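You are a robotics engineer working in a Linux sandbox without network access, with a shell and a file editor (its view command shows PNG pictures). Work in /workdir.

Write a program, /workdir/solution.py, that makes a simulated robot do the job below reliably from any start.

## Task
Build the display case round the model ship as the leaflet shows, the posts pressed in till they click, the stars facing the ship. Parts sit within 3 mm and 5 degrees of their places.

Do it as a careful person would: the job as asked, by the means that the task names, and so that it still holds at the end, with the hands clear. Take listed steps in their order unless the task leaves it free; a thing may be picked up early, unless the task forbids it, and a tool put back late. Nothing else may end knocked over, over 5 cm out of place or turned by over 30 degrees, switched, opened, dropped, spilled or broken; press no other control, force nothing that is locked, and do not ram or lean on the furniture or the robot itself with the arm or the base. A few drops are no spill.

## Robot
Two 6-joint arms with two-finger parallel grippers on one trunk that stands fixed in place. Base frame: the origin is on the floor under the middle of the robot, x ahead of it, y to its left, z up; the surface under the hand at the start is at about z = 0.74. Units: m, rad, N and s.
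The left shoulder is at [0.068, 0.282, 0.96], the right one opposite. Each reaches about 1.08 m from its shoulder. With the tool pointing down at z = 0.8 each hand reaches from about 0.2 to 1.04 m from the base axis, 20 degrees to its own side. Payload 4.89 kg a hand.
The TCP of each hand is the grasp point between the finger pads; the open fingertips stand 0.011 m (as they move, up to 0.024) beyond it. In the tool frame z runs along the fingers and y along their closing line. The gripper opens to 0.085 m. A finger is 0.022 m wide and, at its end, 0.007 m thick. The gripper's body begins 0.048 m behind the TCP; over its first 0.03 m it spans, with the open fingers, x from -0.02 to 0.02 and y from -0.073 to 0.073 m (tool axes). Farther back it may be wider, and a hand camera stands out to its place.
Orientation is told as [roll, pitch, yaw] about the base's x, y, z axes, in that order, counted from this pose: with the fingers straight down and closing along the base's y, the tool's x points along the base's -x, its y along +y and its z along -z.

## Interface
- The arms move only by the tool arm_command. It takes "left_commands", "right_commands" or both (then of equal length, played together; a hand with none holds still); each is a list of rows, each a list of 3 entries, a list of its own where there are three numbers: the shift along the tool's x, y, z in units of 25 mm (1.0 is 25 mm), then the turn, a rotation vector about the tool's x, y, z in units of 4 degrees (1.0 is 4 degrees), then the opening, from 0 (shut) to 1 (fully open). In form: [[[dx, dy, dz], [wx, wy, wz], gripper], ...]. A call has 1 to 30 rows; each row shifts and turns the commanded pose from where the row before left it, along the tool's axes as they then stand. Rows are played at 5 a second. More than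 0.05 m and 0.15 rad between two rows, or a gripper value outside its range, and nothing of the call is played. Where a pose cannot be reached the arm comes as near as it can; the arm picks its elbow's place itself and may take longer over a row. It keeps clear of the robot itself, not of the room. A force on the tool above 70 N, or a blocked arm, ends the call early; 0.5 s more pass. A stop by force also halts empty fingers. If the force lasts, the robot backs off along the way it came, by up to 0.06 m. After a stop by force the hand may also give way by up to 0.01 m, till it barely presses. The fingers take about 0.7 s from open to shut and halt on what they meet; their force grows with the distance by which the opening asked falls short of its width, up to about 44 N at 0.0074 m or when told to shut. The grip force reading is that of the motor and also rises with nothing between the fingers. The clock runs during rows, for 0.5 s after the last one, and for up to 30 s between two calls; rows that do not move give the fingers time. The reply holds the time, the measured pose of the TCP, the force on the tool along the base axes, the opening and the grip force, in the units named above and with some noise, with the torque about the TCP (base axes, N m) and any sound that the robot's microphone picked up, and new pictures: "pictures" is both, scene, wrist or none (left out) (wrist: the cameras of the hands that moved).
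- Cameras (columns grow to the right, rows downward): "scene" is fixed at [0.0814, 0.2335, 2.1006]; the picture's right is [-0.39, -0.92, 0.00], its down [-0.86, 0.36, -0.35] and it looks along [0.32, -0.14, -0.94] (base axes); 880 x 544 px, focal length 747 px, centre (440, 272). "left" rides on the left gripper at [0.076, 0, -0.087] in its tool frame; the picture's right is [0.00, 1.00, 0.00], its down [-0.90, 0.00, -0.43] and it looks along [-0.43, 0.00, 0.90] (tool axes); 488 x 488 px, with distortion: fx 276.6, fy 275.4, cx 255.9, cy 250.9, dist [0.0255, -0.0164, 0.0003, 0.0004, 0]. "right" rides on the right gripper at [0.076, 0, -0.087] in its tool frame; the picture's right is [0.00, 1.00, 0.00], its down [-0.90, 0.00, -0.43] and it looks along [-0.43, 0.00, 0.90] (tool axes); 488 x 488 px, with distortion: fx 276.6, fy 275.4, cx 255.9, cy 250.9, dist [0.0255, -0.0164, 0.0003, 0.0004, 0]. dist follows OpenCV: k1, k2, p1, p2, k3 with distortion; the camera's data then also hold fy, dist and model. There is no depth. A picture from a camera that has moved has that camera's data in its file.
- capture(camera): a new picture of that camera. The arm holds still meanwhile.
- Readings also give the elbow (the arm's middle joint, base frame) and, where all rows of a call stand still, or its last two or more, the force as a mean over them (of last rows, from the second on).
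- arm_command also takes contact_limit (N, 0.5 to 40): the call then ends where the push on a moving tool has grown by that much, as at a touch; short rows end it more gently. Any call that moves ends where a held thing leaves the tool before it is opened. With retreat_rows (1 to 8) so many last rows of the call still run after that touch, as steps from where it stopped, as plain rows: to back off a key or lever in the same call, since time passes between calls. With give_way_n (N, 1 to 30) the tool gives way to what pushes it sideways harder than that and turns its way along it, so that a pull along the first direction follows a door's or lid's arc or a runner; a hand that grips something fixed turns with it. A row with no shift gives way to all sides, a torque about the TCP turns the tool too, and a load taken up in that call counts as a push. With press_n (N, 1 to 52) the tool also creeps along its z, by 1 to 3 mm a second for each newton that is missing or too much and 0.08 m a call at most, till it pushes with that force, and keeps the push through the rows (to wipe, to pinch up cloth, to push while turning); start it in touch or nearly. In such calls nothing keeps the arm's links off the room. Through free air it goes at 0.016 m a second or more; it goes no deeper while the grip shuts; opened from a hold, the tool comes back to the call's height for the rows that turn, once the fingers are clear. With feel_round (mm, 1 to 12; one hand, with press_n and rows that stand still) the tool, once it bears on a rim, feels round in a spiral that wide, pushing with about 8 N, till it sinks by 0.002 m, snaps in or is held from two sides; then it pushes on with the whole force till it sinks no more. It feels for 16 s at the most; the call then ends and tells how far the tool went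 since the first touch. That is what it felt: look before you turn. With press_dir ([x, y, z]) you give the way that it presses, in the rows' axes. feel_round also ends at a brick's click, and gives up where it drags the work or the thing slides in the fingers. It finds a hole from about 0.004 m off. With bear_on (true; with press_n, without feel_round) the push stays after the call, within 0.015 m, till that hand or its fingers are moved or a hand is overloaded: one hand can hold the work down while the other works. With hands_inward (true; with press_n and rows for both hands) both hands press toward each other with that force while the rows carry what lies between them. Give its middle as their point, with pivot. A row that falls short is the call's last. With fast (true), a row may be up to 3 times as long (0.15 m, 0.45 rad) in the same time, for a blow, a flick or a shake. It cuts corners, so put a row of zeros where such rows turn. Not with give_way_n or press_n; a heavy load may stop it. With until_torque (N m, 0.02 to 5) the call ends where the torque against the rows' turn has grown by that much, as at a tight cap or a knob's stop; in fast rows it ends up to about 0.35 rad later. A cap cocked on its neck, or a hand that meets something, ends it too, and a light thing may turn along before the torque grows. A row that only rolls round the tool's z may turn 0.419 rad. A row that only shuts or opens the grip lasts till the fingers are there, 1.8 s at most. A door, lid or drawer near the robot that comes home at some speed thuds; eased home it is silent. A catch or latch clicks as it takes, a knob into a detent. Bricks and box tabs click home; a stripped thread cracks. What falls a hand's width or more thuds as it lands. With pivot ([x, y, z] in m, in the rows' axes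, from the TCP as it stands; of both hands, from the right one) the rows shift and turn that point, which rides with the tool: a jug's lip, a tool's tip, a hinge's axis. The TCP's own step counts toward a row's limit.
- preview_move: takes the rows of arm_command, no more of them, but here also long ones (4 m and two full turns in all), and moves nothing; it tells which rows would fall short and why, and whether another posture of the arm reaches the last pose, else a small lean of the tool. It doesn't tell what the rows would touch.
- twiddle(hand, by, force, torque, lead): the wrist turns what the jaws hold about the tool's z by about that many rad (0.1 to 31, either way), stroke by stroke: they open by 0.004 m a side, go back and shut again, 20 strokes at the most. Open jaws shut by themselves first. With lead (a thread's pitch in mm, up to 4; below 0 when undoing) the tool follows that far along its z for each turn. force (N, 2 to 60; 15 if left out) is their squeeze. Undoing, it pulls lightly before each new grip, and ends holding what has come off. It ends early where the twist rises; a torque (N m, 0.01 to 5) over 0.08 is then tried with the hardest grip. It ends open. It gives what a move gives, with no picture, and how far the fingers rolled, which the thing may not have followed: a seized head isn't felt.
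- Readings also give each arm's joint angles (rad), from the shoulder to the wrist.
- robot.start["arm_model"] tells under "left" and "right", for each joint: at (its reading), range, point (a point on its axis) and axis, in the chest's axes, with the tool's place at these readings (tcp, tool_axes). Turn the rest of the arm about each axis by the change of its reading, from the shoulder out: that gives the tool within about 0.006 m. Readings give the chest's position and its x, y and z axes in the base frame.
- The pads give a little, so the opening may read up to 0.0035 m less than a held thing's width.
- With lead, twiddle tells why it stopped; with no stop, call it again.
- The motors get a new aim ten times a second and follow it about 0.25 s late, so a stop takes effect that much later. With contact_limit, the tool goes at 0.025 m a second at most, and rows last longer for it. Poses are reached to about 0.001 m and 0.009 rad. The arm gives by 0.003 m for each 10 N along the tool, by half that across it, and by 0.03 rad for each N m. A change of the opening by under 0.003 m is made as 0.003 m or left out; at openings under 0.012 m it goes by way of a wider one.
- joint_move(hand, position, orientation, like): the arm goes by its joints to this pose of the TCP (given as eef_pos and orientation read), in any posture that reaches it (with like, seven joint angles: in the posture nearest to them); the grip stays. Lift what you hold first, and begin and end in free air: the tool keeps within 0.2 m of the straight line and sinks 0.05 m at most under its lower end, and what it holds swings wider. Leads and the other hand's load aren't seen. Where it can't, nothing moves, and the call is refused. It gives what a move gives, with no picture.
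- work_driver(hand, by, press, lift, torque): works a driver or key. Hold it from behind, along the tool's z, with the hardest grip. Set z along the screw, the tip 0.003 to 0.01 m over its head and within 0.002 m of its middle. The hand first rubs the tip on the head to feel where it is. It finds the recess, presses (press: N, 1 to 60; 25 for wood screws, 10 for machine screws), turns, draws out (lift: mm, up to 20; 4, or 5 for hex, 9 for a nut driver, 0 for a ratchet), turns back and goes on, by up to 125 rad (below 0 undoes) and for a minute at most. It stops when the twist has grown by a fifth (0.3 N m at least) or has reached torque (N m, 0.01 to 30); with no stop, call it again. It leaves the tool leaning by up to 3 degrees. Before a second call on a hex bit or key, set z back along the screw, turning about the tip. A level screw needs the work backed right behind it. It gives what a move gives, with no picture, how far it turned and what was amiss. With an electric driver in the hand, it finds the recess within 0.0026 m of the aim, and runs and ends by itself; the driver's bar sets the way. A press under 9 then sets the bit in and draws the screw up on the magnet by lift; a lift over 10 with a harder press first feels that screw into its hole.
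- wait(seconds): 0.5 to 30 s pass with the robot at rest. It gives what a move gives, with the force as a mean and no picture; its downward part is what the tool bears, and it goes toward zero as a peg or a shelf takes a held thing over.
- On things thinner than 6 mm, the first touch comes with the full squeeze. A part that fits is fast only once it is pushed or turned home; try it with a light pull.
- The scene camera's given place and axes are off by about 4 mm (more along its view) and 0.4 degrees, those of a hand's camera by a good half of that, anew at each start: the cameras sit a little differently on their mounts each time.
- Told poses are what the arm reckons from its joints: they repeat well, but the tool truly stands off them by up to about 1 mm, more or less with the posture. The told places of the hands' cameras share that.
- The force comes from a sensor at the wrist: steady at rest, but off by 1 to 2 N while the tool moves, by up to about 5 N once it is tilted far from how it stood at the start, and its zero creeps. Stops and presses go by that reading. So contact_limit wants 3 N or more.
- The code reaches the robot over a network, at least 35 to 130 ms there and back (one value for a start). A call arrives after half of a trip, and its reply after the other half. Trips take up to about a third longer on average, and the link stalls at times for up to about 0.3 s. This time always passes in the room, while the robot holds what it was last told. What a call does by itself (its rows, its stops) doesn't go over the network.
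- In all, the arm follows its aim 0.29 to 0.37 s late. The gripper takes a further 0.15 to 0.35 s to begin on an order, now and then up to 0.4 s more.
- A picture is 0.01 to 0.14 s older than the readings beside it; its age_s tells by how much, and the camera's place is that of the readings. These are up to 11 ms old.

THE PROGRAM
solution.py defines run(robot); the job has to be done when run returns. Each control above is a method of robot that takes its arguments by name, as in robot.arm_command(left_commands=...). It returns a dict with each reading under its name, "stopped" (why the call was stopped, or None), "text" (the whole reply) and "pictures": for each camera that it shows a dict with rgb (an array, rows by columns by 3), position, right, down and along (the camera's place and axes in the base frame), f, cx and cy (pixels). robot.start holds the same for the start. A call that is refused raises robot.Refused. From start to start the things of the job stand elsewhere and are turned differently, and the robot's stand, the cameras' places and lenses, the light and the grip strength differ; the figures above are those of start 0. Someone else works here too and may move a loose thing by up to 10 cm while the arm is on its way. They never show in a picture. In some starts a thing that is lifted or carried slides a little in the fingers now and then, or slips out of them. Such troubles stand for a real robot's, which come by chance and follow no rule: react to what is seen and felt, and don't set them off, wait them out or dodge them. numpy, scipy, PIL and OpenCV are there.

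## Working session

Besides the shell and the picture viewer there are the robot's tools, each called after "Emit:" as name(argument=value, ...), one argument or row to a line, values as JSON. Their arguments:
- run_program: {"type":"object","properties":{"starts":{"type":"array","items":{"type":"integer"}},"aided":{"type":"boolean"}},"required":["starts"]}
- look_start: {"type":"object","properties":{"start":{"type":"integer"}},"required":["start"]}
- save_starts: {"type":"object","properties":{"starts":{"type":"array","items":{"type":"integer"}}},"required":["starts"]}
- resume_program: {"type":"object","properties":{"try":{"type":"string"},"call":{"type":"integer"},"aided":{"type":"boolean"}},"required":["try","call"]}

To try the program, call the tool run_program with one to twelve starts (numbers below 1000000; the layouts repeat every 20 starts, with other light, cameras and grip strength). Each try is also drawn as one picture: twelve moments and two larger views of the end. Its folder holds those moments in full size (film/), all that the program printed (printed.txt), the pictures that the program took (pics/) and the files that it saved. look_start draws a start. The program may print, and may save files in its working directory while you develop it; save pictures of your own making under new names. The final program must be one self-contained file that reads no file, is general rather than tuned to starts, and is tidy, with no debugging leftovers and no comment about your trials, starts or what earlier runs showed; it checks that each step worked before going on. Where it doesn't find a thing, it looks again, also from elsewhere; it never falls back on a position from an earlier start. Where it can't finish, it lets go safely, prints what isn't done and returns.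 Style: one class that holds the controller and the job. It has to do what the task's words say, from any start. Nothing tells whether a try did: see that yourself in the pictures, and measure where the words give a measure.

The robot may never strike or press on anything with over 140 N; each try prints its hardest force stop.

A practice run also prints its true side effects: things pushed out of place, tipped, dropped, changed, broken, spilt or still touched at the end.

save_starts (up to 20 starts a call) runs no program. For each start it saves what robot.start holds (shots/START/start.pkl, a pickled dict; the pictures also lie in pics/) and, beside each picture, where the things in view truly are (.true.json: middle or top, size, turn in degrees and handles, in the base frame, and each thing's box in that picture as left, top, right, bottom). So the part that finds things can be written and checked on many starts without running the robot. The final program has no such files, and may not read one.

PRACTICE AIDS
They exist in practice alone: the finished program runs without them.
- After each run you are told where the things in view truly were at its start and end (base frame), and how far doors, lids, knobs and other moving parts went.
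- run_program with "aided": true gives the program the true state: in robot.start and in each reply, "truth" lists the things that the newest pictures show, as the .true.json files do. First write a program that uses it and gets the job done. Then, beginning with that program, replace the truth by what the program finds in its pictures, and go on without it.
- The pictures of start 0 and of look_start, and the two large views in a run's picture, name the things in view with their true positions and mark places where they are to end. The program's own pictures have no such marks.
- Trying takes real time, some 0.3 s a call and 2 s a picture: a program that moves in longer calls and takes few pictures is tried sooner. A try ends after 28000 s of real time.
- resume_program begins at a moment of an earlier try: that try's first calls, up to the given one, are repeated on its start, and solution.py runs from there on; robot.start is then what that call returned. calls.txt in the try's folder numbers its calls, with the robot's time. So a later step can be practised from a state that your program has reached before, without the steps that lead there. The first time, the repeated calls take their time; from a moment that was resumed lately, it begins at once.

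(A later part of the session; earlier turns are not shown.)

```bash
cd /workdir/dev; cat src/30_move.py
```

```text
    # ----- Arms -----

    def tool(self, hand=None):
        hand = hand or self.hand
        roll, pitch, yaw = self.reading[hand + '_orientation']
        return shifted(pose(*self.reading[hand + '_eef_pos'], yaw, pitch, roll) @ DOWN, z=self.level[hand])

    def width(self, hand=None):
        return self.reading[(hand or self.hand) + '_grip_width']

    def held_pose(self):
        return self.tool() @ self.grasp

    def rest(self, count):
        return [[STILL, STILL, self.opening[self.hand] / FULL_OPENING]] * count

    def lose(self, name, trouble):
        """Notes that a part has to be searched for, and ends the step."""
        self.lost[name] = self.at.pop(name)
        self.home.discard(name)
        self.done.discard(name)
        raise RuntimeError(f'the {name} {trouble}')

    def command(self, rows, **options):
        """Plays rows on the working hand; tells whether a touch ended them. Notes clicks and slips."""
        self.reading = self.robot.arm_command(**{self.hand + '_commands': rows}, **options)
        stopped = self.reading['stopped']
        self.clicked |= any(sound in str(self.reading.get('heard')) for sound in ('snap', 'click'))
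        if stopped:
            self.aim[self.hand] = self.tool()
        if self.held and self.width() < PARTS[self.held]['width'] / 2:
            name, self.at[self.held], self.held = self.held, self.held_pose(), None
            self.lose(name, 'slipped out of the fingers')
        if stopped and not options.keys() & {'contact_limit', 'press_n'}:
            raise RuntimeError(stopped)
        return bool(stopped)

    def move(self, *corners, stride=0.035, touch=None):
        """Goes through tool poses in straight legs; with touch (N) it stops at a contact and tells so."""
        poses = [self.aim[self.hand]] + line([self.aim[self.hand], *corners], stride, 0.12)
        steps = [twist_of(inv(a) @ b) for a, b in zip(poses, poses[1:])]
        rows = [[(s[:3] / 0.025).tolist(), (s[3:] / (4 * DEG)).tolist(), self.rest(1)[0][2]] for s in steps]
        rows += self.rest(0 if touch else 1)
        for k in range(0, len(rows), 30):
            if self.command(rows[k:k + 30], **({'contact_limit': touch} if touch else {})):
                return True
            self.aim[self.hand] = poses[:k + 31][-1]
        if norm((self.tool() - corners[-1])[:3, 3]) > 0.008:
            self.aim[self.hand] = self.tool()
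            raise RuntimeError('the arm fell short')
        return False

    def settle_on(self, goal, point):
        """Feels its way to a tool pose and trims it till a point of the tool frame stands where it should;
        tells whether a touch stopped it."""
        if self.move(goal, stride=0.005, touch=6):
            return True
        for _ in range(3):
            miss = apply(goal, point) - apply(self.tool(), point)
            if norm(miss[:2]) > 0.5 * MM:
                self.move(shifted(self.aim[self.hand], *0.7 * miss))
        return False

    def rise(self, height, **options):
        return self.move(shifted(self.aim[self.hand], z=height), **options)

    def draw_back(self, length):
        self.move(self.aim[self.hand] @ pose(z=-length), stride=0.015)

    def set_opening(self, width):
        if width != self.opening[self.hand]:
            self.opening[self.hand] = width
            self.command(self.rest(1))

    def press(self, force, rows=4, **options):
        """Pushes down with a force and keeps the push."""
        aim = self.aim[self.hand]
        self.command(self.rest(rows), press_n=force, press_dir=(-self.tool()[2, :3]).tolist(), **options)
        push = max(self.reading[self.hand + '_wrist_force'][2], 0)
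        self.aim[self.hand] = at_height(self.tool() if options else aim, self.tool()[2, 3] - GIVE * push)

    def chain(self, hand, angles):
        """The joints' points and axes and the tool's pose at some joint angles."""
        arm, T, home = self.robot.start['arm_model'][hand], np.eye(4), np.eye(4)
        T[:3] = np.c_[np.transpose(self.robot.start['chest axes']), self.robot.start['chest position']]
        home[:3] = np.c_[np.transpose(arm['tool_axes']), arm['tcp']]
        points, axes = np.array(arm['point']), np.array(arm['axis'])
        for k, turn in enumerate(step(np.c_[0 * axes, axes * (angles - arm['at'])[:, None]])):
            turn = shifted(turn, *points[k] - apply(turn, points[k]))
            points[k], axes[k], T = apply(T, points[k]), T[:3, :3] @ axes[k], T @ turn
        return points, axes, T @ home

    def obstacles(self):
        return self.things() + [(shape, self.at['board']) for shape in (TABLE_TOP, LEAFLET) if 'board' in self.at]

    def in_reach(self, hand, corners, check_way=False):
        """Whether the arm can take up tool poses in turn: well within its joints' ranges, with its wrist bent,
        within the table's width and with its links off all things."""
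        angles = np.array(self.reading[hand + '_joint angles'], float)
        low, high = np.array(self.robot.start['arm_model'][hand]['range']).T
        for corner, start in zip(corners, [self.aim[hand], *corners]):
            way = line([start, corner], 0.08, 0.4)
            for T in way:
                for _ in range(8):
                    points, axes, tool = self.chain(hand, angles)
                    miss = np.r_[(T - tool)[:3, 3], twist_of(T @ inv(tool))[3:]]
                    if norm(miss) < 1e-3:
                        break
                    J = np.r_[np.cross(axes, tool[:3, 3] - points).T, axes.T]
                    change = J.T @ np.linalg.solve(J @ J.T + 1e-4 * np.eye(6), miss)
                    angles = np.clip(angles + change / max(1, np.abs(change).max() / 0.4), low, high)
                if check_way or T is way[-1]:
                    spare = np.minimum(angles - low, high - angles)[high > low].min()
                    side = max(points[3:, 1].max() + LINK_RADIUS, apply(T, gripper_model(50, True)['wires'])[..., 1].max())
                    links = np.stack([points[3:5], points[4:6]], 1)
                    if (norm(miss) > 1e-3 or spare < 0.1 or abs(axes[4] @ axes[6]) > 0.94 or side > HALF_WIDTH
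                            or any(crosses(links, thing, LINK_RADIUS) for thing in self.obstacles())):
                        return False
        return True

    def is_clear(self, tools, width, margin, load=()):
        """Whether the hand at this opening, with a load [(model, pose in the tool)], keeps off all things."""
        moving = [(gripper_model(round(width / MM), True), HERE), *load]
        return not any(collide((shape, tool @ within), thing, margin)
                       for tool in tools for shape, within in moving for thing in self.obstacles())

    def travel(self, goal, detours=((),)):
        """Goes to a height that is clear of all things (with a load, the lowest), across, and on to the goal.

        A load is given room to slide down. detours are lists of places on the board that the way may lead through.
        """
        start, width, load = self.aim[self.hand], self.opening[self.hand], []
        if self.held:
            part = PARTS[self.held]
            width = part['width']
            load = [(part['shape'], inv(T) @ shifted(T, z=0.005 - part['play']) @ self.grasp) for T in (start, goal)]
            load.append((part['shape'], self.grasp))
        low, high = sorted((start[2, 3], goal[2, 3]))
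        under, over = list(np.arange(low, high, 0.02)), list(np.arange(high, high + 0.25, 0.01))
        for z, via in itertools.product(under + over if self.held else over + under[::-1], detours):
            places = np.array([start[:3, 3], *(apply(self.at['board'], place) for place in via), goal[:3, 3]])
            covered = np.cumsum(np.r_[0, norm(np.diff(places[:, :2], axis=0), axis=1) + 1e-9])
            across = blend(start, goal, covered / covered[-1])
            across[:, :2, 3], across[:, 2, 3] = places[:, :2], z
            if (self.is_clear(line(across, 0.016, 0.1), width, 0.01, load)
                    and self.in_reach(self.hand, [*across, goal], check_way=True)):
                self.move(*across, goal)
                return
        raise RuntimeError('no clear way')

    def use(self, hand):
        if hand != self.hand:
            self.travel(PARKED[self.hand])
            self.hand = hand
```

```bash
cd /workdir/dev; cat src/40_find.py
```

```text
    # ----- Finding things by colour -----

    def tint(self, views, colour, points):
        """How clearly any of the views shows a colour at points of the room, from 0 to 1."""
        return np.clip(np.max([self.sample(view, view[colour], points) for view in views], axis=0), 0, 1)

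    def ground(self, points):
        """The points let down onto the table, the board or the plinth, as far as these are known."""
        points = np.array(points, float)
        points[..., 2] = self.at['board'][2, 3] - 0.009 if 'board' in self.at else TABLE
        for name, half in (('board', (0.15, 0.42)), ('plinth', (0.072, 0.102))):
            if name in self.at:
                over = np.all(np.abs(apply(inv(self.at[name]), points)[..., :2]) < half, axis=-1)
                points[..., 2] = np.where(over, self.at[name][2, 3], points[..., 2])
        return points

    def scan(self, views, spots, grid):
        """The level pose on the grid at which coloured spots best match the views, and its score."""
        maps = {(colour, z): cv2.GaussianBlur(self.tint(views, colour, grid + [0, 0, z * MM]), (0, 0), 1)
                for colour, z in {(colour, place[2]) for colour, _, place in spots}}
        best = HERE, 0.0
        for yaw in np.arange(-180, 180, 6) * DEG:
            cells = np.rint(apply(pose(yaw=yaw), [place for *_, place in spots])[:, :2] * MM / CELL).astype(int)
            score = sum(weight * np.roll(maps[colour, place[2]], -cell, (0, 1))
                        for (colour, weight, place), cell in zip(spots, cells))
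            if score.max() > best[1]:
                best = pose(*grid.reshape(-1, 3)[score.argmax()], yaw), score.max()
        return best

    def find_board(self, views):
        """The board is the green oblong."""
        grid = GRID + [0, 0, TABLE + 0.009]
        mat = cv2.morphologyEx(np.uint8(self.tint(views, 'green', grid) > 0.5), cv2.MORPH_OPEN, np.ones((7, 7))) > 0
        if not mat.any():
            return None
        centre, size, turn = cv2.minAreaRect(np.float32(grid[mat][:, :2]))
        guess = pose(*centre, TABLE + 0.009, ((turn + 90 * (size[0] > size[1]) + 90) % 180 - 90) * DEG)
        close = [view for view in views if view['camera'] in HANDS]
        board, support = self.fit([(BOARD, HERE)], guess, close, (7, 7, 3, 0, 0, 1))
        return board if norm(np.sort(size) - [0.288, 0.828]) < 0.06 and support > 0.45 else None

    def find_plinth(self, views):
        """The plinth is the oblong hole in the green; its x points to the back, like the board's."""
        plinth, score = self.scan(views, PLINTH_SPOTS, GRID + [0, 0, self.at['board'][2, 3] + 0.024])
        return plinth @ pose(yaw=np.pi * (plinth[:, 0] @ self.at['board'][:, 0] < 0)) if score > 0.75 else None

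    def find_ship(self, views):
        ship, score = self.scan(views, SHIP_SPOTS, self.ground(GRID))
        return ship if score > 0.6 else None

    def orient_stars(self, T, views):
        """Turns the starry panel so that its planet is where the views show it, or else is hidden from them."""
        def merit(T):
            planet = apply(T, PLANET)
            facing = [view for view in views if apply(inv(T), self.camera(view)[:3, 3])[0] < -0.04
                      and self.in_sight(view, planet, self.screens('starry panel')).all()]
            return np.sign(self.tint(facing, 'warm', planet)[0] - 0.3) if facing else 0
        return max((T @ turn for turn in PANEL_TURNS), key=merit)

    # ----- Finding a fallen part by its straight edges -----

    @staticmethod
    def direction(run):
        return np.rint(np.arctan2(run[..., 1], run[..., 0]) * 12 / np.pi).astype(int) % 12

    def marked(self, view, uv):
        """The mean of a view's marks under polylines given in pixels."""
        u, v = np.moveaxis(np.rint((uv[..., 1:, :] + uv[..., :-1, :]) / 2).astype(int), -1, 0)
        _, rows, columns = view['marks'].shape
        marks = view['marks'][self.direction(np.diff(uv, axis=-2)), np.clip(v, 0, rows - 1), np.clip(u, 0, columns - 1)]
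        return marks.mean(tuple(range(1, marks.ndim)))

    def evidence(self, views, polylines):
        """How well polylines of the room lie on edges that nothing known accounts for, from -0.5 to 1."""
        return np.mean([self.marked(view, self.project(view, polylines)) for view in views], axis=0)

    def mark_lines(self, view):
        """Marks in a view, by direction, the straight edges that nothing known accounts for; gives rays to their ends."""
        r, g, b = np.log(cv2.GaussianBlur(view['rgb'], (0, 0), 0.6) + 10).transpose(2, 0, 1)
        detector = cv2.createLineSegmentDetector(cv2.LSD_REFINE_STD, 0.6, 0.6, 1.0)
        found = [detector.detect(np.uint8(np.clip(image, 0, 255)))[0]
                 for image in (38 * (r + b) - 170, 128 + 100 * (r - g), 128 + 100 * (r - b))]
        ends = np.concatenate([lines.reshape(-1, 2, 2) for lines in found if lines is not None])
        ends = ends[norm(ends[:, 1] - ends[:, 0], axis=1) > 12]
        known = self.gather([view], self.obstacles(), HERE, (), HERE, 1)
        known = np.stack([known['uv'] - known['tangent'], known['uv'] + known['tangent']], 1) if known else ends[:0]
        marks = view['marks'] = np.full((12, *r.shape), -0.5, np.float32)
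        for lines, value, thickness in ((ends, 0.5, 5), (ends, 1, 2), (known, 0, 6)):
            for (start, end), k in zip(np.rint(lines).astype(int), self.direction(lines[:, 1] - lines[:, 0])):
                for near in (k - 1, k, k + 1):
                    cv2.line(marks[near % 12], start, end, value, thickness)
        for shape, T in view['screens'] + [(LEAFLET, self.at['board'])]:
            for corners, layer in itertools.product(shape['solids'], marks):
                outline = self.project(view, apply(T, np.multiply(corners, MM)))
                cv2.fillConvexPoly(layer, cv2.convexHull(np.int32(outline)), 0)
        marks[:, [0, -1]] = marks[:, :, [0, -1]] = 0
        new = self.marked(view, np.linspace(ends[:, 0], ends[:, 1], 6, axis=1)) > 0.5
        lens = np.r_[np.c_[np.diag(view['focal']), view['centre']], [[0, 0, 1]]]
        rays = cv2.convertPointsToHomogeneous(cv2.undistortPoints(ends.reshape(-1, 1, 2), lens, view['dist']))
        return rays.reshape(-1, 2, 3)[new] @ self.camera(view)[:3, :3].T

    def new_lines(self, views):
        """Straight edges of the room, as pairs of ends, that several views show and nothing known accounts for."""
        lines = []
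        for (rays, eye), (other_rays, other_eye) in itertools.permutations(
                [(self.mark_lines(view), self.camera(view)[:3, 3]) for view in views], 2):
            normals = np.cross(other_rays[:, 0], other_rays[:, 1])
            depth = (normals @ (other_eye - eye))[:, None, None] / np.einsum('bk,aek->bae', normals, rays)
            lines.append((eye + depth[..., None] * rays).reshape(-1, 2, 3))
        lines = np.concatenate(lines)
        length, height = norm(lines[:, 1] - lines[:, 0], axis=1), (lines - self.ground(lines))[..., 2]
        keep = (length > 0.025) & (length < 0.2) & (height.min(1) > -0.005) & (height.max(1) < 0.17)
        if not keep.any():
            return lines[keep]
        merit = self.evidence(views, np.linspace(*lines[keep].swapaxes(0, 1), 8, axis=1)) * np.sqrt(length[keep])
        lines = lines[keep][np.argsort(-merit)]
        run = (lines[:, 1] - lines[:, 0]) / norm(lines[:, 1] - lines[:, 0], axis=1, keepdims=True)
        moment = np.cross(lines[:, 0] - np.median(lines[:200, 0], axis=0), run)
        features = run[:, :, None] * np.c_[0.05 * run, moment][:, None]  # the same for all pieces of one line
        return lines[distinct(features.reshape(-1, 18), 0.005, 30)]

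    def boxes_along(self, lines, half, count=60000):
        """Random poses of a box's middle that lay one of its long edges on one of the lines."""
        ends = self.random.choice(lines, count)
        run = (ends[:, 1] - ends[:, 0]) * self.random.choice((1, -1), (count, 1))
        side = np.cross(run, self.random.normal(size=(count, 3)))
        axis, each = self.random.choice(np.flatnonzero(half > 0.02), count), np.arange(count)
        poses, spot = np.tile(HERE, (count, 1, 1)), np.tile(np.r_[half, 0], (count, 1))
        for k, direction in enumerate((run, side, np.cross(run, side))):
            poses[each, :3, (axis + k) % 3] = direction / norm(direction, axis=1, keepdims=True)
        spot[each, axis] = self.random.uniform(-1, 1, count) * (np.maximum(half[axis] - norm(run, axis=1) / 2, 0) + 0.004)
        poses[:, :3, 3] = ends.mean(1) - np.einsum('nij,nj->ni', poses[:, :3], spot)
        return poses

    def find_fallen(self, name, views):
        """Lays a part's box along new edges, shakes the best poses into place, and fits the part to those."""
        views, part = views[-len(STATIONS):], PARTS[name]
        half = np.array(part['body']) * MM
        middle = pose(z=half[2])
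        wires = np.unique([(np.roll((0, *corner), k) * (half > 0.002) + np.outer(np.linspace(-1, 1, 7), np.eye(3)[k])) * half
                           for k in np.flatnonzero(half > 0.02) for corner in CORNERS], axis=0)
        lines = self.new_lines(views)
        if not len(lines):
            return None
        poses = self.boxes_along(lines, half)
        for shake in (3, 2, 1, 0.5, 0):
            points = wires @ poses[:, None, :3, :3].swapaxes(2, 3) + poses[:, None, None, :3, 3]
            above = (self.ground(points) - points)[..., 2].max((1, 2)) < 0.006
            poses = poses[above][np.argsort(-self.evidence(views, points[above]))[:3000]]
            extent = poses[:, :3, :3] * half ** 2 @ poses[:, :3, :3].swapaxes(1, 2) / (2 * half.max())
            poses = poses[distinct(np.c_[poses[:, :3, 3], extent.reshape(-1, 9)], 0.007, 60 if shake else 6)]
            if shake:
                noise = self.random.normal(0, shake * MM, (100 * len(poses), 6))
                noise[:, 3:] /= np.sqrt(half @ half - half ** 2)
                poses = np.r_[poses, poses.repeat(100, 0) @ step(noise)]
        guesses = [*poses @ inv(middle), self.place_of(name), self.stand_of(name)]
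        fits = [self.refit(name, guess, views) for guess in guesses]
        T, support = max(fits, key=lambda fit: fit[1] + self.evidence(views, apply(fit[0] @ middle, wires)[None])[0])
        return T if support > 0.55 else None

    def refit(self, name, guess, views):
        """Fits a part that may lie any way round a rough pose; a post or the cover is also tried upside down."""
        middle = pose(z=PARTS[name]['body'][2] * MM if name != 'ship' else 0.015)
        over = middle @ pose(roll=np.pi) @ inv(middle)
        guesses, spread = ([guess] * 4, (6, 6, 6, 8, 8, 5)) if name == 'ship' else \
            ([guess, guess @ over] * 2, (2, 2, 4, 2, 2, 10)) if name in POSTS else ([guess, guess @ over], (2,) * 6)
        return max((self.fit_thing(name, T, views, spread, T @ middle) for T in guesses), key=lambda fit: fit[1])

    # ----- Looking about -----

    def look_round(self, place, height, stations):
        """Views of a place from those stations that the hand can get to."""
        x, y = np.clip(place[:2], (0.4, -0.45), (0.84, 0.42))
        if not self.held:
            self.use('left' if y > 0.15 else 'right' if y < -0.2 else self.hand)
            self.travel(at_height(self.aim[self.hand], max(OVERHEAD, self.aim[self.hand][2, 3])))
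            self.set_opening(FULL_OPENING)
        views = []
        for dx, dy, yaw in stations:
            tool = pose(x + dx, y + dy, height + 0.1 * bool(self.held), yaw * DEG) @ DOWN
            if self.is_clear([tool], FULL_OPENING, 0.01) and self.in_reach(self.hand, [tool]):
                self.travel(tool)
                views.append(self.look())
        return views

    def search(self, name, find, views):
        """Runs a finder on the views and, till it succeeds, on more of them from other places."""
        places = list(LOOKOUTS)
        while len(views) < 3 or (found := find(views)) is None:
            if not places:
                raise RuntimeError(f'the {name} is nowhere to be seen')
            views = views + self.look_round(places.pop(0), OVERHEAD, STATIONS)
        return found

    def calibrate(self, hand):
        """Feels the plinth's height, then fits the hand's camera to views of the plinth from several sides."""
        self.use(hand)
        self.travel(self.at['plinth'] @ pose(z=0.16) @ DOWN)
        rim = [(PLINTH_RIM, HERE)]
        self.at['plinth'], support = self.fit(rim, self.at['plinth'], [self.look()], (9, 9, 0, 0, 0, 3),
                                              mount_spread=(0, 0, 7, 0, 0, 0))
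        if support < 0.7:
            raise RuntimeError('the plinth is not where it was')
        self.move(self.at['plinth'] @ pose(z=0.026) @ DOWN)
        if not self.rise(-0.03, stride=0.002, touch=3):
            raise RuntimeError('the fingers did not meet the plinth')
        error = self.at['plinth'][2, 3] + fingertips(FULL_OPENING) - self.tool()[2, 3]
        self.level[hand] += error
        self.aim[hand] = shifted(self.aim[hand], z=error)
        views = []
        for height, yaw in ((0.075, 0), (0.11, 70), (0.11, -70), (0.16, 0)):
            self.move(self.at['plinth'] @ pose(z=height, yaw=yaw * DEG) @ DOWN)
            views.append(self.look())
        for size in (3, 1):
            self.at['plinth'], support = self.fit(rim, self.at['plinth'], views, (size, size, 0, 0, 0, 0.6),
                                                  mount_spread=size * np.repeat([1, 0.13], 3))
        if support < 0.8:
            raise RuntimeError('the views of the plinth disagree')
        return views

    def sort_panels(self, views):
        """Tells the panels in the racks apart by their length and by whether the mat shows through them."""
        racks = [self.at['board'] @ rack for rack in RACKS]
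        face = np.array([(0, y, z) for y in (-40, -20, 0, 20, 40) for z in (40, 60, 80)]) * MM
        merit = np.zeros((len(PANELS), len(racks)))
        for (i, name), (j, rack) in itertools.product(enumerate(PANELS), enumerate(racks)):
            support = self.fit([(SHAPES[name], HERE)], rack, views, PARTS[name]['loose'], self.things(*PANELS))[1]
            green = self.tint(views, 'green', apply(rack, face)).mean()
            merit[i, j] = support + (1 - green if name == 'starry panel' else green)
        for i, j in zip(*linear_sum_assignment(-merit)):
            self.stand[PANELS[i]] = RACKS[j]

    def survey(self):
        """Finds all things and calibrates both cameras."""
        self.at.clear()
        self.use('right')
        self.travel(PARKED['right'])
        overview = [self.look(camera) for camera in ('scene', *HANDS)]
        self.at['board'] = self.search('board', self.find_board, overview)
        self.at['plinth'] = self.search('plinth', self.find_plinth, overview)
        self.calibrate('right')
        views = self.calibrate('left')
        board = self.at['board'] = self.fit_thing('board', self.at['board'], views, (3, 3, 0, 0, 0, 0.5))[0]
        for shift, yaw in ((pose(-0.02, 0.225, 0.19), 0), (pose(0, 0.225, 0.14), -90)):
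            self.travel(board @ shift @ pose(yaw=yaw * DEG) @ DOWN)
            views.append(self.look())
        self.stand = dict(zip(['ship', *POSTS, 'cover'], [FORECOURT, *HOLDERS, RAILS]))
        self.sort_panels(views)
        self.at.update({name: self.stand_of(name) for name in PARTS if name != 'ship'})
        self.at['starry panel'] = self.orient_stars(self.at['starry panel'], views)
        self.at['ship'] = self.search('ship', self.find_ship, overview)

    def set_plinth(self, plinth):
        """Notes the plinth's pose; the parts that are in go with it."""
        self.at['plinth'] = plinth
        self.at.update({name: self.place_of(name) for name in self.home})

    def follow_plinth(self, view, pivot):
        """Fits the plinth anew, with the posts that are in."""
        posts = [name for name in POSTS if name in self.home]
        group = [(PLINTH_RIM, HERE)] + [(POST, PARTS[name]['place']) for name in posts]
        plinth, support = self.fit(group, self.at['plinth'], [view], (2, 2, 0, 0, 0, 1), self.screens('plinth', *posts), pivot)
        if support < 0.45:
            self.lost['plinth'] = self.at['plinth']
            raise RuntimeError('the plinth is not where it was')
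        self.set_plinth(plinth)

    def locate(self, name, views, loose):
        """Fits a part near where it is thought to be; the newest view has to bear that out."""
        guesses = [self.at[name] @ step(self.random.normal(0, loose) * MM_DEG * k) for k in (0, 0, 1, 1)]
        if name == 'ship' and name not in self.home and len(views) == 1 and self.find_ship(views) is not None:
            guesses += [self.find_ship(views)] * 2
        T, support = max((self.fit_thing(name, guess, views, loose) for guess in guesses), key=lambda fit: fit[1])
        if self.support([(SHAPES[name], HERE)], T, views[-1:], self.screens(name)) < 0.45:
            self.lose(name, 'is not where it was')
        self.at[name] = T

    def find_base_again(self, views):
        """Searches for the board and the plinth; the parts that wait on the board go with it."""
        board, plinth = self.at['board'], self.at['plinth']
        overview = views + [self.look('scene')]
        self.at['board'] = at_height(self.search('board', self.find_board, overview), board[2, 3])
        self.at.update({name: self.at['board'] @ inv(board) @ self.at[name] for name in PARTS if name in self.at})
        guess = at_height(self.search('plinth', self.find_plinth, overview), plinth[2, 3])
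        views = self.look_round(guess[:, 3], OVERHEAD, CLOSE_STATIONS)
        self.set_plinth(self.fit([(PLINTH_RIM, HERE)], guess, views, (5, 5, 0, 0, 0, 3))[0])

    def find_again(self, name):
        """Searches for a thing, first round where it was last, and has a close look at it."""
        last = self.lost[name]
        views = self.look_round(last[:, 3], OVERHEAD, STATIONS)
        if name == 'plinth':
            self.find_base_again(views)
        else:
            self.at.pop(name, None)
            finder = self.find_ship if name == 'ship' else functools.partial(self.find_fallen, name)
            T = self.at[name] = self.search(name, finder, views)
            corners = apply(T, SHAPES[name]['wires'])
            close = self.look_round(corners.mean((0, 1)), corners[..., 2].max() + 0.05, CLOSE_STATIONS)
            views = self.sightings[name] = close if len(close) > 1 else close + views
            T = self.refit(name, T, views)[0]
            if name in PANELS:
                T = max((T @ turn for turn in PANEL_TURNS), key=lambda U: np.trace(inv(last) @ U))
            self.at[name] = self.orient_stars(T, views) if name == 'starry panel' else T
        del self.lost[name]
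```

```bash
cd /workdir/dev; cat src/50_job.py
```

```text
    # ----- The job -----

    def place_of(self, name):
        return self.at['plinth'] @ PARTS[name]['place']

    def stand_of(self, name):
        return self.at['board'] @ self.stand[name]

    def targets(self, name):
        """The poses in which a part is in its place, and those in which it rests on its stand."""
        turns = PARTS[name]['turns']
        return self.place_of(name) @ turns, self.stand_of(name) @ [*turns, HALF_TURN]

    @staticmethod
    def hover(name):
        """How far over its place a part hangs free, even if it has slid down in the fingers."""
        return PARTS[name]['depth'] + PARTS[name]['play'] + 0.006

    def serves(self, hand, name, tool, backs):
        """Whether a hand can take up a pose on a part, and the poses over it and back from it."""
        tools = [tool, *(tool @ pose(*back) for back in [(0, 0, -0.02), (0, 0, -0.05), *backs])]
        return (self.is_clear(tools, PARTS[name]['opening'], 0.5 * MM)
                and self.in_reach(hand, [tool, shifted(tool, z=self.hover(name)), *tools[2:]]))

    def plan_placing(self, hand, name, targets, hold):
        """The easiest of the targets that a hand with this hold on a part can bring it to, if any."""
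        for target in targets[np.argsort(effort(targets @ hold))]:
            if self.serves(hand, name, target @ hold, ()):
                return target
        return None

    def plan_grasp(self, name):
        """The easiest hand and tool pose to take a part with, so that it can go to its place or else to its stand.
        After repeated fumbles other grips get their chance."""
        part, both = PARTS[name], self.targets(name)
        costs, holds = part['holds']
        tools = (self.at[name] @ part['turns'])[:, None] @ holds
        onward = np.array([effort(targets[:, None] @ holds).min(0) for targets in both]) + [[0], [40]]
        costs = costs + effort(tools) + onward[:, None]
        costs += np.random.default_rng(self.fumbles).uniform(0, 10 * max(self.fumbles - 2, 0), costs.shape)
        order = np.transpose(np.unravel_index(np.argsort(costs, axis=None), costs.shape))
        for hand, (way, turn, hold) in itertools.product(sorted(HANDS, key=lambda h: h != part['hand']), order):
            if (costs[way, turn, hold] < 300 and self.serves(hand, name, tools[turn, hold], part['looks'])
                    and self.plan_placing(hand, name, both[way], holds[hold]) is not None):
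                self.at[name] = self.at[name] @ part['turns'][turn]
                return hand, tools[turn, hold]
        self.lose(name, 'lies where no hand can take it')

    def fetch(self, name):
        part, views = PARTS[name], self.sightings.pop(name, [])
        self.fumbles += 1
        for look in part['looks']:
            hand, tool = self.plan_grasp(name)
            self.use(hand)
            self.travel(tool @ pose(*look))
            self.set_opening(part['opening'])
            views.append(self.look())
            self.locate(name, views, part['loose'])
        hand, tool = self.plan_grasp(name)
        self.use(hand)
        self.travel(tool @ pose(z=-0.05))
        self.set_opening(part['opening'])
        if self.settle_on(tool @ pose(z=-0.045), STILL) or self.move(self.aim[hand] @ pose(z=0.045), stride=0.005, touch=5):
            self.draw_back(0.04)
            self.lose(name, 'could not be reached for something in the way')
        self.set_opening(0.0)
        if not 0.6 < self.width() / part['width'] < 1.6:
            self.set_opening(part['opening'])
            self.draw_back(0.05)
            self.lose(name, 'was not between the fingers')
        grasp = inv(tool) @ self.at.pop(name)
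        if name == 'ship':  # the pads turn it square to them
            grasp = step(np.r_[STILL, np.cross(grasp[:3, 1], [0, np.sign(grasp[1, 1]), 0])]) @ grasp
            grasp[1, 3] = 0
        self.grasp = step(twist_of(inv(self.tool()) @ tool) * [1, 0, 1, 0, 1, 0]) @ grasp
        self.held, self.fumbles, self.tries = name, 0, 0
        self.home.discard(name)
        self.rise(0.02, stride=0.008)

    def holding_at(self, T, height):
        """The tool's pose with the held part at a height over a pose."""
        return shifted(T, z=height) @ inv(self.grasp)

    def hover_over(self, T):
        """Carries the held part over a pose, looks, and fits the part anew: it may have slid in the fingers."""
        name, part = self.held, PARTS[self.held]
        if name == 'ship' and norm((self.held_pose() - self.at['plinth'])[:2, 3]) > 0.25:
            self.travel(self.holding_at(shifted(T, *(self.stand_of(name) - T)[:3, 3]), 0.035), ROUND_THE_RACKS)
        self.travel(self.holding_at(T, self.hover(name)))
        view = self.look()
        if part['slide']:
            pads = shifted(self.held_pose(), *(self.tool() @ pose(z=0.018) - self.held_pose())[:3, 3])
            fits = [self.fit_thing(name, shifted(self.held_pose(), z=-drop), [view], part['slide'], pads)
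                    for drop in np.arange(-0.006, part['play'], 0.003)]
            found, support = max(fits, key=lambda fit: fit[1])
            if support > 0.5:
                self.grasp = inv(self.tool()) @ found
        return view

    def lower_into(self, T):
        """Lowers the held part into a pose by touch, feeling round if it missed before; tells whether it went in."""
        part = PARTS[self.held]
        foot = apply(self.grasp, [0, 0, part['shape']['low'][2]])
        if not self.settle_on(self.holding_at(T, part['depth'] + 0.005), foot):
            self.rise(-part['depth'] - 0.01, stride=0.003, touch=5)
        if self.tries > 1 and self.held not in PANELS and (self.held_pose() - T)[2, 3] > part['slack']:
            self.press(8, rows=2, feel_round=3)
        return (self.held_pose() - T)[2, 3] < part['slack']

    def let_go(self, T):
        """Takes the push off without lifting, opens the fingers and draws them back."""
        name = self.held
        self.move(at_height(self.aim[self.hand], self.tool()[2, 3] - 0.7 * MM))
        self.held, self.at[name] = None, T
        self.set_opening(PARTS[name]['opening'])
        self.draw_back(0.05)

    def set_down(self):
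        """Puts the held part on its stand or, where the hand can't get there, on the table in front of the board."""
        name = self.held
        stand = self.plan_placing(self.hand, name, self.targets(name)[1], inv(self.grasp))
        if stand is None:
            corners = apply(self.held_pose(), SHAPES[name]['wires']).reshape(-1, 3)
            stand = shifted(self.held_pose(), *(self.at['board'] @ FORECOURT)[:3, 3] - corners[corners[:, 2].argmin()])
        self.hover_over(stand)
        self.lower_into(stand)
        self.let_go(stand)

    def seat(self, name):
        """Puts the held part in its place; if its grip does not serve, it is set down to be taken afresh."""
        part = PARTS[name]
        place = self.plan_placing(self.hand, name, self.targets(name)[0], inv(self.grasp))
        self.tries += 1
        if place is None or self.tries > 3:
            self.set_down()
            self.lose(name, 'was set down for a new grip')
        within = inv(self.at['plinth']) @ place
        self.follow_plinth(self.hover_over(place), place)
        place, self.clicked = self.at['plinth'] @ within, False
        if not self.lower_into(place):
            self.rise(0.015, stride=0.005)
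            raise RuntimeError(f'the {name} did not go in')
        for force in part['forces'][:4 if norm(lean(self.tool())) < 10 * DEG else 1]:
            if not self.clicked and (self.held_pose() - place)[2, 3] > -0.003:
                self.press(force)
        down = self.clicked if name in POSTS else abs((self.held_pose() - place)[2, 3]) < 1.5 * MM
        self.let_go(place)
        if down:
            self.home.add(name)

    def push_home(self, name):
        """Pushes on the top of a part with the fingertips, and so feels whether it is down."""
        part = PARTS[name]
        top = self.place_of(name) @ pose(*part['top']) @ pose(z=fingertips(part['gap']))
        tool = min((top @ pose(yaw=k * np.pi / 2) @ DOWN for k in range(4)), key=lambda T: abs(heading(T) - heading(self.tool())))
        self.travel(shifted(tool, z=0.02))
        self.set_opening(part['gap'])
        self.clicked = False
        touched = self.settle_on(shifted(tool, z=0.014), [0, 0, 0.02]) or self.rise(-0.02, stride=0.003, touch=4)
        for force in part['forces']:
            if touched and not self.clicked and (self.tool() - tool)[2, 3] < 0.008:
                self.press(force)
        height = (self.tool() - tool)[2, 3]
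        self.rise(0.03, stride=0.01)
        if not self.clicked and abs(height) > 1.5 * MM:
            self.lose(name, f'was felt {height / MM:.0f} mm off its height')
        self.home.add(name)

    def is_in(self, name):
        """Whether a part has gone into its place, though maybe not yet all the way down."""
        errors = [twist_of(inv(place) @ self.at[name]) for place in self.targets(name)[0]]
        return any(norm(e[:2]) < 0.003 and abs(e[2]) < PARTS[name]['slack'] and norm(e[3:]) < 5 * DEG for e in errors)

    def inspect(self, name):
        """Looks from above whether a part is in its place, and whether the ship is still in its own."""
        self.travel(self.at['plinth'] @ pose(z=0.16) @ DOWN)
        self.set_opening(FULL_OPENING)
        view = self.look()
        self.follow_plinth(view, self.at['plinth'])
        for checked in [name] + ['ship'] * (name not in ('ship', 'cover')):
            self.locate(checked, [view], (0.7, 0.4, 1, 0.1, 0.5, 0.3) if checked in PANELS else PARTS[checked]['loose'])
            if checked == 'starry panel':
                self.at[checked] = self.orient_stars(self.at[checked], [view])
            if not self.is_in(checked):
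                self.lose(checked, 'is not in its place')
            self.at[checked] = self.place_of(checked)
            self.done.add(checked)

    def undone(self):
        return [name for name in PARTS if name not in self.done]

    def install_next(self):
        """Gets the first part that is not yet in its place there, from whatever state it is in."""
        for name in list(self.lost):
            self.find_again(name)
        name = self.held or self.undone()[0]
        if not self.held and not self.is_in(name):
            self.fetch(name)
        if self.held:
            self.seat(name)
        if name not in self.home:
            self.push_home(name)
        self.inspect(name)

    def persist(self, action):
        """Tries a step till it works; tells whether it did."""
        for _ in range(ATTEMPTS):
            try:
                action()
                return True
            except (RuntimeError, self.robot.Refused) as trouble:
                print(f"{self.reading['t']:.0f} s: {trouble}")
        return False

    def build(self):
        going = self.persist(self.survey)
        while going and self.undone():
            going = self.persist(self.install_next)
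        self.persist(lambda: self.held and self.set_down())
        self.persist(lambda: self.travel(PARKED[self.hand]))
        print('Not done: ' + ', '.join(self.undone()) if self.undone() else 'The display case is built.')


def run(robot):
    CaseBuilder(robot).build()
```

```bash
cd /workdir/dev; cat build.sh; cat w_log.py w_run.py w_drop.py w_planA.py w_planB.py; cat pl.py; ls ../runs | tail -30
```

```text
#!/bin/bash
# usage: build.sh [dev tail files...]  -> solution.py ; always also dev/prog.py (plain)
cd /workdir
python3 - "$@" <<'P'
import sys,glob
parts=[open(f).read().rstrip('\n') for f in sorted(glob.glob('dev/src/*.py'))]
src='\n\n'.join(parts)+'\n'
open('dev/prog.py','w').write(src)
if sys.argv[1:]!=['-']:
    open('solution.py','w').write(src+''.join('\n\n'+open(f).read() for f in sys.argv[1:]))
P
import pickle, time, traceback
TN = {'ship': 'model ship', 'post': 'corner post', 'cover': 'clear cover'}
def kind(name): return name.split()[-1]
def tname(name): return TN.get(kind(name)) or {'starry panel': name, 'front panel': 'long clear panel'}.get(name, 'short clear panel')
def F(a): return '[' + ' '.join(f'{x:.1f}' for x in np.ravel(a)) + ']'
def TW(T): return F(twist_of(T) / MM_DEG)
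class Tap:
    def __init__(s, robot): s.robot = robot; s.owner = None; s.calls = 0
    def __getattr__(s, k):
        f = getattr(s.robot, k)
        if k in ('start', 'Refused'): return f
        def g(**kw):
            r = f(**kw); s.calls += 1
            if s.owner: s.owner.note(r)
            return r
        return g
class Dev(CaseBuilder):
    rel = None; tobj = None; LOG = None
    def __init__(s, robot):
        s.n = 0; s.truth = {}
        super().__init__(robot); s.note(robot.start)
    def note(s, r):
        for t in r.get('truth', []): t['seen'] = s.n
        new = r.get('truth', [])
        for n in {t['name'] for t in new}:
            L = s.truth.setdefault(n, []); mx = {'corner post': 4, 'short clear panel': 2}.get(n, 1); N = [t for t in new if t['name'] == n]
            for t in N:
                if len(L) < mx and all(norm(np.subtract(o['centre'], t['centre'])) > 0.02 for o in L): L.append(dict(t))
            free, used = set(range(len(L))), set()
            for d, i, j in sorted((norm(np.subtract(o['centre'], t['centre'])), i, j) for i, o in enumerate(L) for j, t in enumerate(N)):
                if i in free and j not in used: free.remove(i); used.add(j); L[i].update(N[j])
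    def view_of(s, camera, picture):
        v = super().view_of(camera, picture); s.n += 1; v['n'] = s.n
        d = {k: x for k, x in v.items() if k not in ('rgb', 'screens', 'green', 'red', 'blue', 'warm')}
        d.update(rgb=picture['rgb'], mount=dict(s.mount), at=dict(s.at), held=s.held, grasp=s.grasp, hand=s.hand, width=s.width(camera) if camera in HANDS else 0,
                 truth=[dict(t) for L in s.truth.values() for t in L], t=s.reading['t'], lost=dict(s.lost), home=set(s.home), done=set(s.done), stand=dict(s.stand), level=dict(s.level),
                 calls=s.robot.calls, aim=dict(s.aim), opening=dict(s.opening), reading={k: x for k, x in s.reading.items() if k not in ('pictures', 'truth', 'text', 'arm_model')}, tries=s.tries)
        pickle.dump(d, open(f'v{s.n:03d}.pkl', 'wb')); return v
    def say(s, *a):
        if s.LOG is None: s.LOG = open('log.txt', 'w')
        print(f"{s.reading['t']:6.1f} c{s.robot.calls} v{s.n}", *a, file=s.LOG, flush=True)
    def centre(s, name, T):
        sh = SHAPES[name]; return apply(shifted(T, z=-s.level[s.hand]), (sh['low'] + sh['high']) / 2)
    def true_of(s, name, T):
        L = s.truth.get(tname(name)); c = s.centre(name, T)
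        return min(L, key=lambda t: norm(c - t['centre'])) if L else None
    def err(s, name, T):
        t = s.true_of(name, T)
        if not t: return ''
        per = {'ship': 360, 'post': 90}.get(kind(name), 180); y = np.arctan2(T[1, 0], T[0, 0]) / DEG - t['yaw'] - (180 if name == 'ship' else 90)
        return f"err {F((s.centre(name, T) - t['centre']) / MM)} yaw {(y + per / 2) % per - per / 2:.1f} tilt {np.arccos(np.clip(T[2, 2], -1, 1)) / DEG:.1f}/{t['tilt']}"
    def q(s, name, T, views): return 'q %.2f' % s.support([(SHAPES[name], HERE)], T, views, s.screens(name))
    def att(s): return f'{s.hand} lean {F(lean(s.tool())[:2] / DEG)} yaw {heading(s.tool()) / DEG:.0f}'
    def fit(s, group, guess, views, spread, *a, **k):
        T, q = super().fit(group, guess, views, spread, *a, **k); s.lastq = q; return T, q
    def command(s, rows, **o):
        try: return super().command(rows, **o)
        finally:
            r = s.reading
            if r.get('heard') or (r['stopped'] and 'as was asked' not in r['stopped']): s.say('  heard', r.get('heard'), r['stopped'], 'tcp', F(s.tool()[:3, 3] / MM))
            if s.held and s.truth:
                if s.tobj is None: s.tobj = s.true_of(s.held, s.held_pose()); s.rel = None
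                t = s.tobj; rel = apply(inv(shifted(s.tool(), z=-s.level[s.hand])), t['centre']) / MM
                if t['seen'] == s.n:
                    if s.rel is not None and np.abs(rel - s.rel).max() > 2.2: s.say('  **SLIDE', s.held, F(rel - s.rel), 'z', F(s.tool()[2, 3] / MM), o); s.rel = rel
                    if s.rel is None: s.rel = rel
            else: s.tobj = None
    def calibrate(s, hand):
        M = s.mount[hand]; v = super().calibrate(hand); s.say('calibrated', hand, 'q %.2f' % s.lastq, 'level', F(s.level[hand] / MM), 'plinth', F((s.at['plinth'][:3, 3] - [0, 0, s.level[hand]]) / MM), 'mount', TW(inv(M) @ s.mount[hand])); return v
    def survey(s):
        super().survey(); s.say('panels', [(round(s.stand[n][0, 3] / MM), TW(inv(s.stand_of(n)) @ s.at[n])) for n in PANELS])
    def locate(s, name, views, *a):
        G = s.at[name]
        try: super().locate(name, views, *a)
        finally:
            T = s.at.get(name, G); s.say('locate', name, s.q(name, T, views[-1:]), 'moved', TW(inv(G) @ T), s.err(name, T))
    def fetch(s, name):
        s.say('== fetch', name); super().fetch(name); s.say('fetched', name, 'w', F(s.width() / MM), 'F', s.reading[s.hand + '_gripper_force'], s.att(), 'hold', F(inv(s.grasp)[:3, 3] / MM), s.err(name, s.held_pose()))
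    def follow_plinth(s, view, pivot):
        G = s.at['plinth']
        try: super().follow_plinth(view, pivot)
        finally: s.say('plinth q %.2f' % s.lastq, 'moved', TW(inv(pivot) @ s.at['plinth'] @ inv(G) @ pivot))
    def hover_over(s, T):
        G = s.grasp; view = super().hover_over(T)
        s.say('in hand', s.q(s.held, s.held_pose(), [view]), s.att(), 'slid', TW(inv(G) @ s.grasp), s.err(s.held, s.held_pose())); return view
    def lower_into(s, T):
        ok = super().lower_into(T); s.say('lowered', ok, TW(inv(T) @ s.held_pose()), 'F', s.reading[s.hand + '_wrist_force']); return ok
    def find_again(s, name):
        if name in PARTS and s.truth: s.say('LOST', name, [(t['centre'], t['yaw'], t['tilt']) for t in s.truth[tname(name)]])
        super().find_again(name)
        if name in PARTS: s.say('FOUND', name, s.q(name, s.at[name], s.sightings[name]), len(s.sightings[name]), 'views, on board', TW(inv(s.at['board']) @ s.at[name]), s.err(name, s.at[name]))
    def press(s, force, *a, **k):
        super().press(force, *a, **k); s.say('press', force, k or '', F(s.tool()[:3, 3] / MM), s.reading[s.hand + '_wrist_force'], s.clicked)
    def let_go(s, T):
        s.say('let go', TW(inv(T) @ s.held_pose())); super().let_go(T)
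    def persist(s, action):
        def act():
            try: action()
            except (RuntimeError, s.robot.Refused) as e: s.say('!!', e); raise
        return super().persist(act)
def run(robot):
    tap = Tap(robot); c = Dev(tap); tap.owner = c; c.build()
import zlib
class Drop(Dev):
    """lets chosen parts fall at a random moment of the carry"""
    plan = {}; left = None; last = None
    def fetch(s, name):
        s.left = None; super().fetch(name); s.left = s.plan.pop(name, None)
    def move(s, *corners, **k):
        if s.held and s.left is not None and norm((corners[-1] @ s.grasp - s.at['plinth'])[:2, 3]) < 0.15:
            poses = [s.aim[s.hand]] + line([s.aim[s.hand], *corners], 0.035, 0.12)
            n = int(round(s.left * (len(poses) - 1))); poses = poses[:n + 3]
            steps = [twist_of(inv(a) @ b) for a, b in zip(poses, poses[1:])] + [np.zeros(6)] * (n + 5 - len(poses))
            rows = [[(t[:3] / 0.025).tolist(), (t[3:] / (4 * DEG)).tolist(), 0.0 if i < n - 1 else (PARTS[s.held]['width'] + 0.005) / FULL_OPENING] for i, t in enumerate(steps)]
            for i in range(0, len(rows), 30): s.reading = s.robot.arm_command(**{s.hand + '_commands': rows[i:i + 30]})
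            s.aim[s.hand] = poses[-1]; name = s.held; s.at[name] = s.held_pose(); s.held = None; s.say('DROP', name, 'share %.2f' % s.left, 'at', F(apply(inv(s.at['board']), apply(poses[min(n, len(poses) - 1)] @ s.grasp, STILL)) / MM)); s.left = None
            s.opening[s.hand] = 0.04; s.lose(name, 'was dropped (forced)')
        return super().move(*corners, **k)
    def undone(s):
        u = super().undone()
        return u if s.last is None or s.last in u or s.held else []
def run(robot):
    tap = Tap(robot); c = Drop(tap); tap.owner = c
    rng = np.random.default_rng(zlib.crc32(robot.start['pictures']['scene']['rgb'].tobytes()))
    c.plan, c.last = make_plan(rng); c.build()
def make_plan(rng):
    return {n: rng.uniform(0.15, 1.0) for n in PANELS[rng.integers(0, 3):] + ['cover']}, None
def make_plan(rng):
    plan = {n: rng.uniform(0.15, 1.0) for n in rng.permutation(POSTS)[:3]}
    if rng.random() < 0.5: plan['ship'] = rng.uniform(0.6, 1.0)
    return plan, POSTS[-1]
from off import *
import collections, time
def restore(run,n,cls=CaseBuilder):
    d=load(f'{run}/v{n:03d}.pkl'); s=int(run.rsplit('start',1)[1])
    class R: start=load(f'/workdir/shots/{s%20}/start.pkl')
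    c=cls(R); c.reading=d['reading']
    for k in ('mount','at','held','grasp','hand','lost','home','done','stand','level','aim','opening','tries'): setattr(c,k,d[k])
    return c,d
def why(c,hand,name,tool,backs):
    tools=[tool,*(tool@pose(*b) for b in [(0,0,-.02),(0,0,-.05),*backs])]
    names=[*c.at,'table','leaflet']
    g=gripper_model(round(PARTS[name]['opening']/MM),True)
    for i,t in enumerate(tools):
        hit=[n for n,o in zip(names,c.obstacles()) if collide((g,t),o,.5*MM)]
        if hit: return f'hit{i}:'+hit[0]
    return 'ok' if c.in_reach(hand,[tool,shifted(tool,z=c.hover(name)),*tools[2:]]) else 'reach'
def refound(c,run,n,name):
    views=[getview(c,f'{run}/v{k:03d}.pkl',False) for k in range(n-3,n+1)]
    c.at[name]=c.refit(name,c.at[name],views)[0]
if __name__=='__main__':
  for s,n,name in [(140,42,'back left post'),(142,63,'front right post'),(146,30,'back left post'),(149,66,'front left post'),(154,50,'back left post')]:
    run=sdir(s); c,d=restore(run,n); refound(c,run,n,name); part=PARTS[name]; costs,hs=part['holds']; both=c.targets(name); hand=part['hand']
    print('---',s,fmt(tw(inv(c.at['board'])@c.at[name])[:3]),'axis',np.round(c.at[name][:3,2],2))
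    for k,(cost,h) in enumerate(zip(costs,hs)):
        for turn in part['turns']:
            t=c.at[name]@turn@h
            if effort(t)<65 and k<39 and k//13!=1:
                w=why(c,hand,name,t,part['looks'])
                print(k,'pitch',(k%13)*15-90,'lean %.0f'%(norm(lean(t))/DEG),'yaw %.0f'%(heading(t)/DEG),w,*([[why(c,hand,name,T@h,()) for T in tg[:4]] for tg in both] if w=='ok' else ()))
013_start109
013_start110
013_start113
013_start114
013_start116
013_start118
014_start120
014_start121
014_start122
014_start126
014_start127
014_start129
014_start130
014_start133
014_start134
014_start136
015_start1
015_start102
015_start62
015_start65
016_start140
016_start141
016_start142
016_start143
016_start146
016_start147
016_start149
016_start150
016_start153
016_start154
```

```bash
cd /workdir/dev; ./build.sh dev/w_log.py dev/w_run.py; cd ..; python3 -c "import ast;ast.parse(open('solution.py').read())"
```

```text
(no output)
```

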